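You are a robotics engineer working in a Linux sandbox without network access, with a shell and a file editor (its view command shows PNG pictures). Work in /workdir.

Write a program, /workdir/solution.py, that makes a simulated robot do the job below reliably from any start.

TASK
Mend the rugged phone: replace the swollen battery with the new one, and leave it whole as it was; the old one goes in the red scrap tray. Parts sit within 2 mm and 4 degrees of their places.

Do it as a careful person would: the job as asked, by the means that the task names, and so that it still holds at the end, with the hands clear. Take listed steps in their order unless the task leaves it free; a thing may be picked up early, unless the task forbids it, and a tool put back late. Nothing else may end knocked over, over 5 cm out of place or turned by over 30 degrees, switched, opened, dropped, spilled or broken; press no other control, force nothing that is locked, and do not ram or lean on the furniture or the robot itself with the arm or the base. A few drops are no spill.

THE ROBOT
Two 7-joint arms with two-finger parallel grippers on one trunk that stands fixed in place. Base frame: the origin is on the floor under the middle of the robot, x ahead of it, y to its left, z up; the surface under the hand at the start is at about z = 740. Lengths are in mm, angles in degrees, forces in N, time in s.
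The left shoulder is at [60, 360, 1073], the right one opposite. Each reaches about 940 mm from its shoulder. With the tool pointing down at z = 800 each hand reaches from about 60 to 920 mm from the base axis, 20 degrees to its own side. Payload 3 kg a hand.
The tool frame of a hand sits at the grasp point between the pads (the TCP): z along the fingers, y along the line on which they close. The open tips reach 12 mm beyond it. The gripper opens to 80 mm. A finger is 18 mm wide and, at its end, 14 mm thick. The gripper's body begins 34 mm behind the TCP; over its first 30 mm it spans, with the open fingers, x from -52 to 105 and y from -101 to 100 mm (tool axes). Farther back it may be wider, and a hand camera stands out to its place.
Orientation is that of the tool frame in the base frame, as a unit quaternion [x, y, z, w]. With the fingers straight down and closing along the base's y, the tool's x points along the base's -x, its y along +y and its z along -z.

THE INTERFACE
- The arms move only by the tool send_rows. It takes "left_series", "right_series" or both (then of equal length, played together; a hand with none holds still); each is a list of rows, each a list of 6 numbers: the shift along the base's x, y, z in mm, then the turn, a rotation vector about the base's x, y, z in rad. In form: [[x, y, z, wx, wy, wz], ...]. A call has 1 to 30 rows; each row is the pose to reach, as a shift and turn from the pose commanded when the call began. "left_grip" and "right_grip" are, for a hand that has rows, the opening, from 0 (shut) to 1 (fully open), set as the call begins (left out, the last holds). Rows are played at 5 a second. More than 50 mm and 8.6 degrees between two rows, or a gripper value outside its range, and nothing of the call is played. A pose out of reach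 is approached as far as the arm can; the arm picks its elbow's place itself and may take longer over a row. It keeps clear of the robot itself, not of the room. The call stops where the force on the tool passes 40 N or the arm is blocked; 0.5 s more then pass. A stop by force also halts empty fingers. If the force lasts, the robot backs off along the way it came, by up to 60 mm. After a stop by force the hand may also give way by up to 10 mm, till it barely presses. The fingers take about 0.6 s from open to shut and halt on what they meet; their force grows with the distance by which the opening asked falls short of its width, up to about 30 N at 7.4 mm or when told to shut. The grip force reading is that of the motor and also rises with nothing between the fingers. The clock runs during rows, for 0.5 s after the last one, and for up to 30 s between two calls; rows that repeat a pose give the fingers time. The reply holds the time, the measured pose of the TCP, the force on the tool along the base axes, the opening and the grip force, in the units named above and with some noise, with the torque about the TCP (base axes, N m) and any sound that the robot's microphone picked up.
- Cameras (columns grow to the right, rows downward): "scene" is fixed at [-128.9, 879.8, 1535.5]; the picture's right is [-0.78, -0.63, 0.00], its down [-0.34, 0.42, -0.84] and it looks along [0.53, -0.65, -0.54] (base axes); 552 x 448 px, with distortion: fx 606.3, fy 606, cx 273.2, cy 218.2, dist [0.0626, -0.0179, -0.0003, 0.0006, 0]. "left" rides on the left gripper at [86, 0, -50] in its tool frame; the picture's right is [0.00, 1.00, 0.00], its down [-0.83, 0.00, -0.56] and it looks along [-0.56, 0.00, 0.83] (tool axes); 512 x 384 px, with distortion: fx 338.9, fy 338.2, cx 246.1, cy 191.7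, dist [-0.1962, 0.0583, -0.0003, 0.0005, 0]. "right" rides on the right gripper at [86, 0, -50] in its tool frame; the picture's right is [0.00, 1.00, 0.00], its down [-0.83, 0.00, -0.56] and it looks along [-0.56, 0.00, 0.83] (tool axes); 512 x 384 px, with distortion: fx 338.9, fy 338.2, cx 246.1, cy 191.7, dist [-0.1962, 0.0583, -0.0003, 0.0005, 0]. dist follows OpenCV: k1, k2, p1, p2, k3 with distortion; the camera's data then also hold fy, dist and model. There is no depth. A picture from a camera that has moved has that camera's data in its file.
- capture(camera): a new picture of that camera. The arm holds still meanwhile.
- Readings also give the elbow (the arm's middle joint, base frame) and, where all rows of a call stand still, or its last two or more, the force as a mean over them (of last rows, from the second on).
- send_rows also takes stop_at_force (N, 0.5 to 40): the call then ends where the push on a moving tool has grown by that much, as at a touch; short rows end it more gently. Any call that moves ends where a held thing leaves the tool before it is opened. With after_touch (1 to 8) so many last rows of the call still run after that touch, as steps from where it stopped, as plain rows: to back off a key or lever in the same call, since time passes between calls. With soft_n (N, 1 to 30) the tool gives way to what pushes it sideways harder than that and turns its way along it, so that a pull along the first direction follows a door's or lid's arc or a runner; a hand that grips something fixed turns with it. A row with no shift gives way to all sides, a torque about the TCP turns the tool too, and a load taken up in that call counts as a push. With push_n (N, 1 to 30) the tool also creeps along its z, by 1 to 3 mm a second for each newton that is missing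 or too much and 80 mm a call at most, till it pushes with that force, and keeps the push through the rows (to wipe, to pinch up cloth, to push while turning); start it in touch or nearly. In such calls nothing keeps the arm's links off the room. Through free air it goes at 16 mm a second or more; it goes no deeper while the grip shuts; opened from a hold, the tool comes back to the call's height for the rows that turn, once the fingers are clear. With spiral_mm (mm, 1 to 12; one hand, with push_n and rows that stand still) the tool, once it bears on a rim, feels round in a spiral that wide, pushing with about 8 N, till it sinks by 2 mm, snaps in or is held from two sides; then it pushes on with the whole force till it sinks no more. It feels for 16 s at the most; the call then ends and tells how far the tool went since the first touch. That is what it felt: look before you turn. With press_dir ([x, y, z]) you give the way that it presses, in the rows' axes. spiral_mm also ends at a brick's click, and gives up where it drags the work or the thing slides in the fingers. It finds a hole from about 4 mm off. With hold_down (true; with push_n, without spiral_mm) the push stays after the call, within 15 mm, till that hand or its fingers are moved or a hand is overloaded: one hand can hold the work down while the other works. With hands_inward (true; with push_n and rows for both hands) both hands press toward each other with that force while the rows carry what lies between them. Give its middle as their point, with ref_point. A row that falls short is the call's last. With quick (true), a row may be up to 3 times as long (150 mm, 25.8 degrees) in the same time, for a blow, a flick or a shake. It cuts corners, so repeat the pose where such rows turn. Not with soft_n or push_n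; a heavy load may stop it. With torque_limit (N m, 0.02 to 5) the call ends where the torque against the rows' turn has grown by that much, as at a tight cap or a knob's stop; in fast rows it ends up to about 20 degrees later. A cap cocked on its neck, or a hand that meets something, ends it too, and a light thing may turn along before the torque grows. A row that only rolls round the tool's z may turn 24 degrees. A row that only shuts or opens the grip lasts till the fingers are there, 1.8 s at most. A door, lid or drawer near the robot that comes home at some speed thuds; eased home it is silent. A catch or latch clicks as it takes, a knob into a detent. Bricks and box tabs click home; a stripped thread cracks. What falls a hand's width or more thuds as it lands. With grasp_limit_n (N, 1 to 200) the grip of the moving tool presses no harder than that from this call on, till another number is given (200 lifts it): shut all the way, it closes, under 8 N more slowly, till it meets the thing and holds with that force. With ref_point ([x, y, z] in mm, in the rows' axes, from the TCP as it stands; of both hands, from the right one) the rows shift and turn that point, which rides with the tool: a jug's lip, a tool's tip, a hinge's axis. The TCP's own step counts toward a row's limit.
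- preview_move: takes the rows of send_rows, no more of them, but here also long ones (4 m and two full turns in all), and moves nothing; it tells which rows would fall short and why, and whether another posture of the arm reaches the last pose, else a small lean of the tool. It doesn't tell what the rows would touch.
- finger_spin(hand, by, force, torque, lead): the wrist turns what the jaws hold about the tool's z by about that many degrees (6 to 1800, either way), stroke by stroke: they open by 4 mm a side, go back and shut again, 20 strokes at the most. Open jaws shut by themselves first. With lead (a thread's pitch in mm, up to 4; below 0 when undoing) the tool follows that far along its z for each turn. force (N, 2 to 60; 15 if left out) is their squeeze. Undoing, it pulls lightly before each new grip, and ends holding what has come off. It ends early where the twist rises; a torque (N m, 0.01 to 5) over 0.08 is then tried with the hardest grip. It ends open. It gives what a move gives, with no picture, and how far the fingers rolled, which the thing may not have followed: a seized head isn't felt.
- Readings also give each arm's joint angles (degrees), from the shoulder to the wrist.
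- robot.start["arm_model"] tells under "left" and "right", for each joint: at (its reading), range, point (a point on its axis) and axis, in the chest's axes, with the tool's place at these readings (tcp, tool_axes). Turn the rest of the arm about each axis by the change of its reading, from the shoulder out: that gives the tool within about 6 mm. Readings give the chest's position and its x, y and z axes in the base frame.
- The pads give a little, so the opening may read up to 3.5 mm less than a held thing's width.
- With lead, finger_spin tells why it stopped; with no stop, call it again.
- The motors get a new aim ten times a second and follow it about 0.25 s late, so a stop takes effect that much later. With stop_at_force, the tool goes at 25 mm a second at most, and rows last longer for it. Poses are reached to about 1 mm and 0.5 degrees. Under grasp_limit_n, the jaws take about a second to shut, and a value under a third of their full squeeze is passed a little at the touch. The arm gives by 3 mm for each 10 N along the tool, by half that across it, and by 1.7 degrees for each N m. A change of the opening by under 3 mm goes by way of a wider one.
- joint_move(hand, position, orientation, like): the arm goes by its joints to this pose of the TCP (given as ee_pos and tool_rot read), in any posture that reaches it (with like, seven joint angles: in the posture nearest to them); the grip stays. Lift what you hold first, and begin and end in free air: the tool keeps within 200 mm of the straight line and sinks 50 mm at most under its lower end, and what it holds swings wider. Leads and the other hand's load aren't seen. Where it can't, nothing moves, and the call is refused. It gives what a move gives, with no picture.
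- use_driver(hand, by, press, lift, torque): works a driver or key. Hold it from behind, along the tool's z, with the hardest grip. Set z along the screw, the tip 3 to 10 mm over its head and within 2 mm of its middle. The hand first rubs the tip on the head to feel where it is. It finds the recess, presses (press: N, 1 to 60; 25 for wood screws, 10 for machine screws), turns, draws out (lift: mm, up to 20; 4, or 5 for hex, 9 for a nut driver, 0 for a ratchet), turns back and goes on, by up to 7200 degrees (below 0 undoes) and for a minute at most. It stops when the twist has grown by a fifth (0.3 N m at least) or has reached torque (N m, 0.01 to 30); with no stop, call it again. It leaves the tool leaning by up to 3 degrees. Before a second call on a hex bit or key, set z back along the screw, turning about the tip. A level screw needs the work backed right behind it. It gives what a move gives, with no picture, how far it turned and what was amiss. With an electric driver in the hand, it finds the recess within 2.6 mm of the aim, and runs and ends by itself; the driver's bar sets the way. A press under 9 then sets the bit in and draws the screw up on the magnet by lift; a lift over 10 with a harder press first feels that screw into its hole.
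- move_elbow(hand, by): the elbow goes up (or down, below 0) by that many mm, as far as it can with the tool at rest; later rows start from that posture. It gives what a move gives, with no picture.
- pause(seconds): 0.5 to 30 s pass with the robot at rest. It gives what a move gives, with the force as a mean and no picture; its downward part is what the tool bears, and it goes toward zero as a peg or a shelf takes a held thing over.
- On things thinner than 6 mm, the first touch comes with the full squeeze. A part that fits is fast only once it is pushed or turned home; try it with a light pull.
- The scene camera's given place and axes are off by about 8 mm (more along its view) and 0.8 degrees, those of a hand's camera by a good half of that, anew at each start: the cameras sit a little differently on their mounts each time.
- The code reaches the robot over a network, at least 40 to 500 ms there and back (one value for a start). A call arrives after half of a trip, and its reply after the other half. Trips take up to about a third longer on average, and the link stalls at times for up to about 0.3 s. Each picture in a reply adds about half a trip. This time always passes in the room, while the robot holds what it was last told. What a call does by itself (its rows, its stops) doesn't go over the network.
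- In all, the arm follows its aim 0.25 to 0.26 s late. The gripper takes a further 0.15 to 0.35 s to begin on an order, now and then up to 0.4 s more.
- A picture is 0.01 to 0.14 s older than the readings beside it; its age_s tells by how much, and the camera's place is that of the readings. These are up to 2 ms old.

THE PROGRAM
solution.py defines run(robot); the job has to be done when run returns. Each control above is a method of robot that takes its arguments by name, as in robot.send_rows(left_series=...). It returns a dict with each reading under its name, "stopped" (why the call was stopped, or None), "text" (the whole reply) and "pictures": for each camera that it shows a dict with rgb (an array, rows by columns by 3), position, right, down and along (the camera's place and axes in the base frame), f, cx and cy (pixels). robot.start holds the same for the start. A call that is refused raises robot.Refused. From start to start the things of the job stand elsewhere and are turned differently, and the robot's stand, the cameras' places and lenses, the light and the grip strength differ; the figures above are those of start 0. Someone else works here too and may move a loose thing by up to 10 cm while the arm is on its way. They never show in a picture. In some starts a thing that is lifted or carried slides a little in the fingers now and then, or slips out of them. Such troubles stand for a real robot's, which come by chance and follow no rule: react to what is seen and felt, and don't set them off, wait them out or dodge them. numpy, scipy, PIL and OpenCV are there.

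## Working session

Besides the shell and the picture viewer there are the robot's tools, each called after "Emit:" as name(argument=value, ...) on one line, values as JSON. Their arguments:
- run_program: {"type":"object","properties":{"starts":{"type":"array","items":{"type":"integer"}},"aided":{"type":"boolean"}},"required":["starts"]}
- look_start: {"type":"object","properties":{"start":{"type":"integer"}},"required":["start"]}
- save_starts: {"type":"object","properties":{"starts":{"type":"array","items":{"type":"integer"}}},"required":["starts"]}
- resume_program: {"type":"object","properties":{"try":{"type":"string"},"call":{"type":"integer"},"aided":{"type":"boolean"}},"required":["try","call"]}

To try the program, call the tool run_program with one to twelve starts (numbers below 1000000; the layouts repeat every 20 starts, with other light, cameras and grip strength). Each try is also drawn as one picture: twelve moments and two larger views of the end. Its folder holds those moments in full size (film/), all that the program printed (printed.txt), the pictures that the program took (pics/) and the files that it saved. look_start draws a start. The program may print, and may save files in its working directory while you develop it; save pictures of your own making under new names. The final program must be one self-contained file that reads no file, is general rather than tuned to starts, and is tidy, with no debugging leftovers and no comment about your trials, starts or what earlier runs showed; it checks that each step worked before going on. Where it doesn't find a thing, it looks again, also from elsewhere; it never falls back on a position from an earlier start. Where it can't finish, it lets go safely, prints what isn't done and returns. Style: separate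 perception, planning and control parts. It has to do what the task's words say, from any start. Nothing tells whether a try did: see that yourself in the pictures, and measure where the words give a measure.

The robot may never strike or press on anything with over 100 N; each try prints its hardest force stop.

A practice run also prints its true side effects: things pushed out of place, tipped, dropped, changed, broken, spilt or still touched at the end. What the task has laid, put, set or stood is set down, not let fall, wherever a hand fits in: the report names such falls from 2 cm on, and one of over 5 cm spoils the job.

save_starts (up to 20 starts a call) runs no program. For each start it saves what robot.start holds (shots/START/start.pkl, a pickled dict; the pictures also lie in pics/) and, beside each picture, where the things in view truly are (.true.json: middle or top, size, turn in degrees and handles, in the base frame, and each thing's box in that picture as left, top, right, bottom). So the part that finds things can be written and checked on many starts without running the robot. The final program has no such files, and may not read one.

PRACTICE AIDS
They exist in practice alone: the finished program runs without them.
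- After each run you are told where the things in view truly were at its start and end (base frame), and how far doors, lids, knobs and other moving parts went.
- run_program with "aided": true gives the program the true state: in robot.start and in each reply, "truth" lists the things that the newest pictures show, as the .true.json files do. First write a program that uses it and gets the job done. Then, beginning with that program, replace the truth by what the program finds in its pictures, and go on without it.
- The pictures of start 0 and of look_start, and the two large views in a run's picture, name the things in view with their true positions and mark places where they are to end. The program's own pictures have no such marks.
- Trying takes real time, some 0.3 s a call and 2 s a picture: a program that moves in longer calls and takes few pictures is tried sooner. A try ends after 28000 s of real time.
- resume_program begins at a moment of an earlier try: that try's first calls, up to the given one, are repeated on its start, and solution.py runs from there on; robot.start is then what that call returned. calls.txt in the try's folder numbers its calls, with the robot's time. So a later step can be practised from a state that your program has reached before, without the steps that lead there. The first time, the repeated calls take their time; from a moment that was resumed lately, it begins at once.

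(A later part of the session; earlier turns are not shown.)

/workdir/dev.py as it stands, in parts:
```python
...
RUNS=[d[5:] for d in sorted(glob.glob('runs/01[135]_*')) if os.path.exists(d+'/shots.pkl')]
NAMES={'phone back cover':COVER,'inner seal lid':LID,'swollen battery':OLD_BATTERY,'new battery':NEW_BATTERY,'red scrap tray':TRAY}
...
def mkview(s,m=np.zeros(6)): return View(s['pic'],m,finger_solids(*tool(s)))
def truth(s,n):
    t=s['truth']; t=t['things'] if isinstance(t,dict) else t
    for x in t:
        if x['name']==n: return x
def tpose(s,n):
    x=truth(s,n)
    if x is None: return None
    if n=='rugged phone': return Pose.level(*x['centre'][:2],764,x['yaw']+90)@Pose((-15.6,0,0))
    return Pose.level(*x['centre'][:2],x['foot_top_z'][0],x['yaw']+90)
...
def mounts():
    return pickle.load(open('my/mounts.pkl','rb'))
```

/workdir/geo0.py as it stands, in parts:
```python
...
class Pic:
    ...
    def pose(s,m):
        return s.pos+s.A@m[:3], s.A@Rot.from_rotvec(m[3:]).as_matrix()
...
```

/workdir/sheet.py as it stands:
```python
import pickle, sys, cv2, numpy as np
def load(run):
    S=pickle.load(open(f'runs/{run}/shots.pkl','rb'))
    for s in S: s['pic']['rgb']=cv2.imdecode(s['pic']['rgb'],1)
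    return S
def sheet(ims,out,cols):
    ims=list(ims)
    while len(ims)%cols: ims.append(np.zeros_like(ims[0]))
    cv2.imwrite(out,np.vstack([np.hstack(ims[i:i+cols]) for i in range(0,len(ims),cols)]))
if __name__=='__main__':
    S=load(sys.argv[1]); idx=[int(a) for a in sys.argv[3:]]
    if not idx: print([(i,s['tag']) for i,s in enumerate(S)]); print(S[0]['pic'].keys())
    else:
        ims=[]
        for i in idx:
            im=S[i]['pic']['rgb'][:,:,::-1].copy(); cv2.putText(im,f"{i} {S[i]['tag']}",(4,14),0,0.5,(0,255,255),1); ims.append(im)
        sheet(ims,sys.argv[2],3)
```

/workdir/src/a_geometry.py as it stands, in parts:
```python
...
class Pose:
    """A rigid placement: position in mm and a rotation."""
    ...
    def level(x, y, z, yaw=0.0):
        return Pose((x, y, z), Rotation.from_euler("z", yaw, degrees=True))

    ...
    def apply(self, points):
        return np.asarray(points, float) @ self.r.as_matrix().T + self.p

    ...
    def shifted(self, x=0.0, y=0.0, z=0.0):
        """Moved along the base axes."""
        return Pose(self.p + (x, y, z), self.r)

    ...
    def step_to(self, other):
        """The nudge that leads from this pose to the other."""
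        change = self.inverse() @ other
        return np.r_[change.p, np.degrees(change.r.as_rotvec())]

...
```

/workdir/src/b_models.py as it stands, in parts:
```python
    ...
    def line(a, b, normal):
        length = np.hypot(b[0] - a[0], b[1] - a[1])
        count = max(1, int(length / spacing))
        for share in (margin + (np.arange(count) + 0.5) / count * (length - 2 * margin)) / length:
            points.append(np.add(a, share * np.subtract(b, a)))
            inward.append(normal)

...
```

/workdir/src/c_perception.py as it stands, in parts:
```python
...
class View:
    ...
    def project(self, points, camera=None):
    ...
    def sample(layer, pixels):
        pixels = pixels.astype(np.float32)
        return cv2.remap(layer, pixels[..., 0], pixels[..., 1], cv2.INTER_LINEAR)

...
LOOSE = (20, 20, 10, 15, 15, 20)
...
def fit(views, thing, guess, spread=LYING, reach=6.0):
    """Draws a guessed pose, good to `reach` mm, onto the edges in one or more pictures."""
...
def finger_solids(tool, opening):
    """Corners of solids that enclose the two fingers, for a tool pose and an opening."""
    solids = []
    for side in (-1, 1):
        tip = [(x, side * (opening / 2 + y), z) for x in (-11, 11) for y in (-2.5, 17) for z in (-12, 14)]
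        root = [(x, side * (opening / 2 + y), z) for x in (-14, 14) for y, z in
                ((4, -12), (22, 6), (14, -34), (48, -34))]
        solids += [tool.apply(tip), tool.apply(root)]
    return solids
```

View /workdir/my/s1.png

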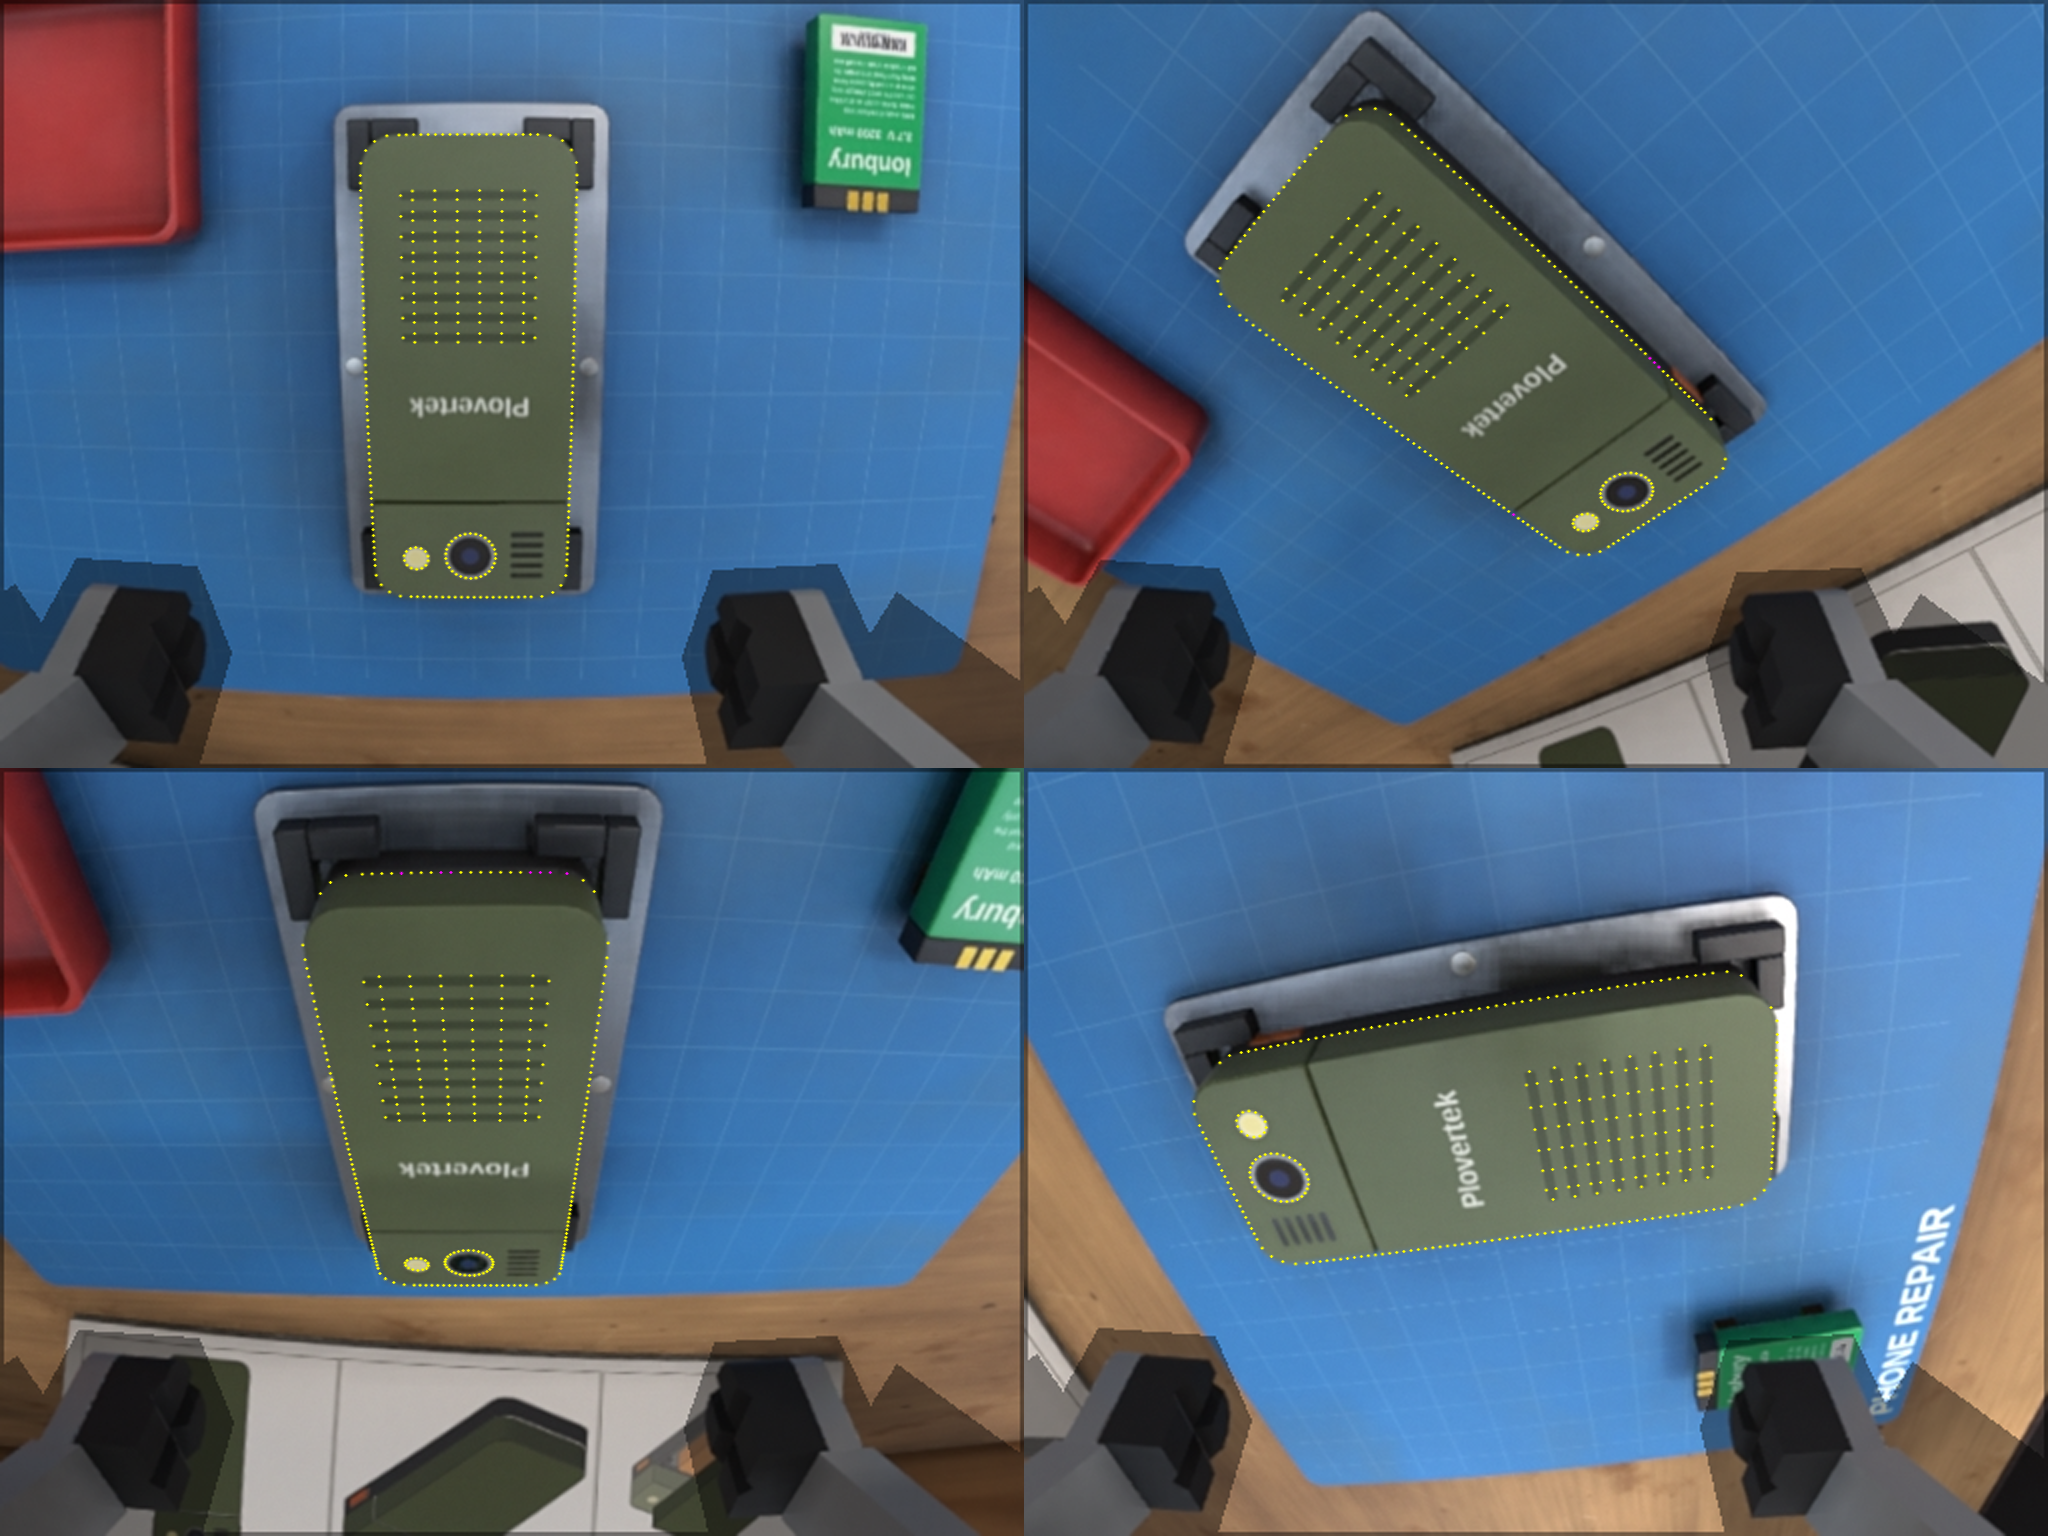

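```bash
cd /workdir; sed -i 's/((4, -12), (22, 6), (14, -34), (48, -34))/((4, -12), (16, 0), (14, -34), (40, -34))/' src/c_perception.py; cat > avg.py <<'E'
from dev import *
import collections
M=mounts()
def ortho(v,pose,z,x0,x1,y0,y1,res=0.1):
    X,Y=np.meshgrid(np.arange(x0,x1,res),np.arange(y1,y0,-res))
    uv=v.project(pose.apply(np.stack([X,Y,np.full_like(X,z)],-1)))
    return v.sample(v.rgb,uv), v.sample(v.clear,uv)[...,None]
acc=collections.defaultdict(lambda:[0,0]); dev=collections.defaultdict(list)
def add(k,v,pose,*a):
    o,c=ortho(v,pose,*a); acc[k][0]=acc[k][0]+o*c; acc[k][1]=acc[k][1]+c
for run in RUNS:
    if not run.startswith('015') or run.endswith('38'): continue
    S=load(run); m,pp,py=M[run]; ph=Pose.level(*pp,py); dz=pp[2]-764
    for i,s in enumerate(S):
        tag=s['tag']
        for n,th in NAMES.items():
            if tag in('look '+n,'above '+n) or (tag=='tray' and th is TRAY):
                t=tpose(s,n).shifted(z=dz)
                if truth(s,n)['tilt']>1: continue
                v=mkview(s,m); a=fit([v],th,t,LOOSE); b=fit([v],th,t)
                dev[tag].append(np.r_[t.step_to(b.pose)[[0,1,5]],b.pose.step_to(a.pose),b.rim,b.marks])
                if tag!='above '+n: add(n,v,b.pose,th.size[2],-55,55,-32,32) if th is not TRAY else None
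        if tag=='phone' and S[i+1]['tag']=='look new battery':
            v=mkview(s,m); b=fit([v],OPEN_PHONE,ph); add('deck',v,b.pose,0,-65,45,-42,42); add('head',v,b.pose,14,45,90,-42,42); add('rim',v,b.pose,4,-55,55,-32,32)
            dev['open'].append(np.r_[ph.step_to(b.pose)[[0,1,5]],np.zeros(6),b.rim,b.marks])
np.set_printoptions(suppress=True,linewidth=150,precision=2)
for k,d in dev.items(): d=np.array(d); print(k,len(d)); print('   ',np.median(d,0)); print('   ',d.std(0))
A={k:a[0]/np.maximum(a[1],1e-3) for k,a in acc.items()}
pickle.dump(A,open('my/avg.pkl','wb'))
def ticks(im,x0,y1,g=1.0):
    im=(np.clip(im,0,1)**g*255).astype(np.uint8)[:,:,::-1].copy()
    for x in range(-100,100,5):
        u=int((x-x0)*10); cv2.line(im,(u,0),(u,10),(0,255,255)); cv2.putText(im,str(x),(u-8,22),0,0.35,(0,255,255))
        w=int((y1-x)*10); cv2.line(im,(0,w),(10,w),(0,255,255)); cv2.putText(im,str(x),(12,w+4),0,0.35,(0,255,255))
    return im
sheet([ticks(A[n],-55,32) for n in list(NAMES)[:4]],'my/s1.png',2)
cv2.imwrite('my/s2.png',np.hstack([ticks(A['deck'],-65,42,.55),ticks(A['head'],45,42)]))
E
python avg.py
```

```text
look phone back cover 22
    [ 0.39  0.19  0.23 -0.14  0.   -0.04 -0.08  0.19 -0.    0.79  1.  ]
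    [2.35 0.46 0.52 1.02 0.11 0.51 0.31 1.48 0.23 0.1  0.42]
above phone back cover 22
    [-0.1   0.23  0.23  0.13 -0.   -0.1   0.04 -0.02 -0.01  0.83  1.  ]
    [1.23 0.58 0.49 1.99 0.14 0.47 0.19 0.97 0.22 0.09 0.16]
look inner seal lid 22
    [-0.13  0.14  0.29 -0.49 -0.03  0.8  -0.16  0.37 -0.05  1.    1.  ]
    [1.26 0.58 0.48 0.86 0.07 0.48 0.36 1.23 0.2  0.12 0.12]
above inner seal lid 22
    [-0.39  0.16  0.31 -0.02  0.    0.    0.01 -0.    0.01  1.    1.  ]
    [0.82 0.62 0.47 0.92 0.08 0.33 0.17 1.03 0.27 0.01 0.01]
tray 11
    [ 0.17 -0.05  0.19  0.95 -0.48 -1.05 -0.59  2.78 -0.94  0.72  0.72]
    [1.48 0.53 0.49 1.19 0.35 0.59 0.66 2.81 0.66 0.1  0.1 ]
look swollen battery 11
    [ 1.34  0.34  0.15 -1.53  0.    1.27  0.01  4.61  0.01  0.9   0.9 ]
    [0.69 0.47 0.55 0.52 0.23 1.46 0.34 2.9  0.19 0.08 0.08]
above swollen battery 11
    [ 2.74  0.63  0.01 -1.65  0.   -0.12 -0.01  3.73  0.03  0.85  0.85]
    [1.26 0.54 0.53 0.46 0.2  0.34 0.69 1.07 0.72 0.07 0.07]
open 12
    [ 0.18 -0.72  0.39  0.    0.    0.    0.    0.    0.    1.    1.  ]
    [0.28 0.54 0.32 0.   0.   0.   0.   0.   0.   0.04 0.02]
look new battery 12
    [-0.26  0.38  0.17  0.3   0.02 -0.45  0.19 -0.06  0.01  1.    1.  ]
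    [0.83 0.61 0.48 0.26 0.06 0.35 0.37 0.25 0.05 0.   0.  ]
above new battery 12
    [-0.25  0.1   0.13  0.01 -0.02 -0.04 -0.13 -0.15 -0.03  1.    1.  ]
    [0.75 0.57 0.48 0.34 0.12 0.33 0.25 0.19 0.23 0.01 0.  ]
```

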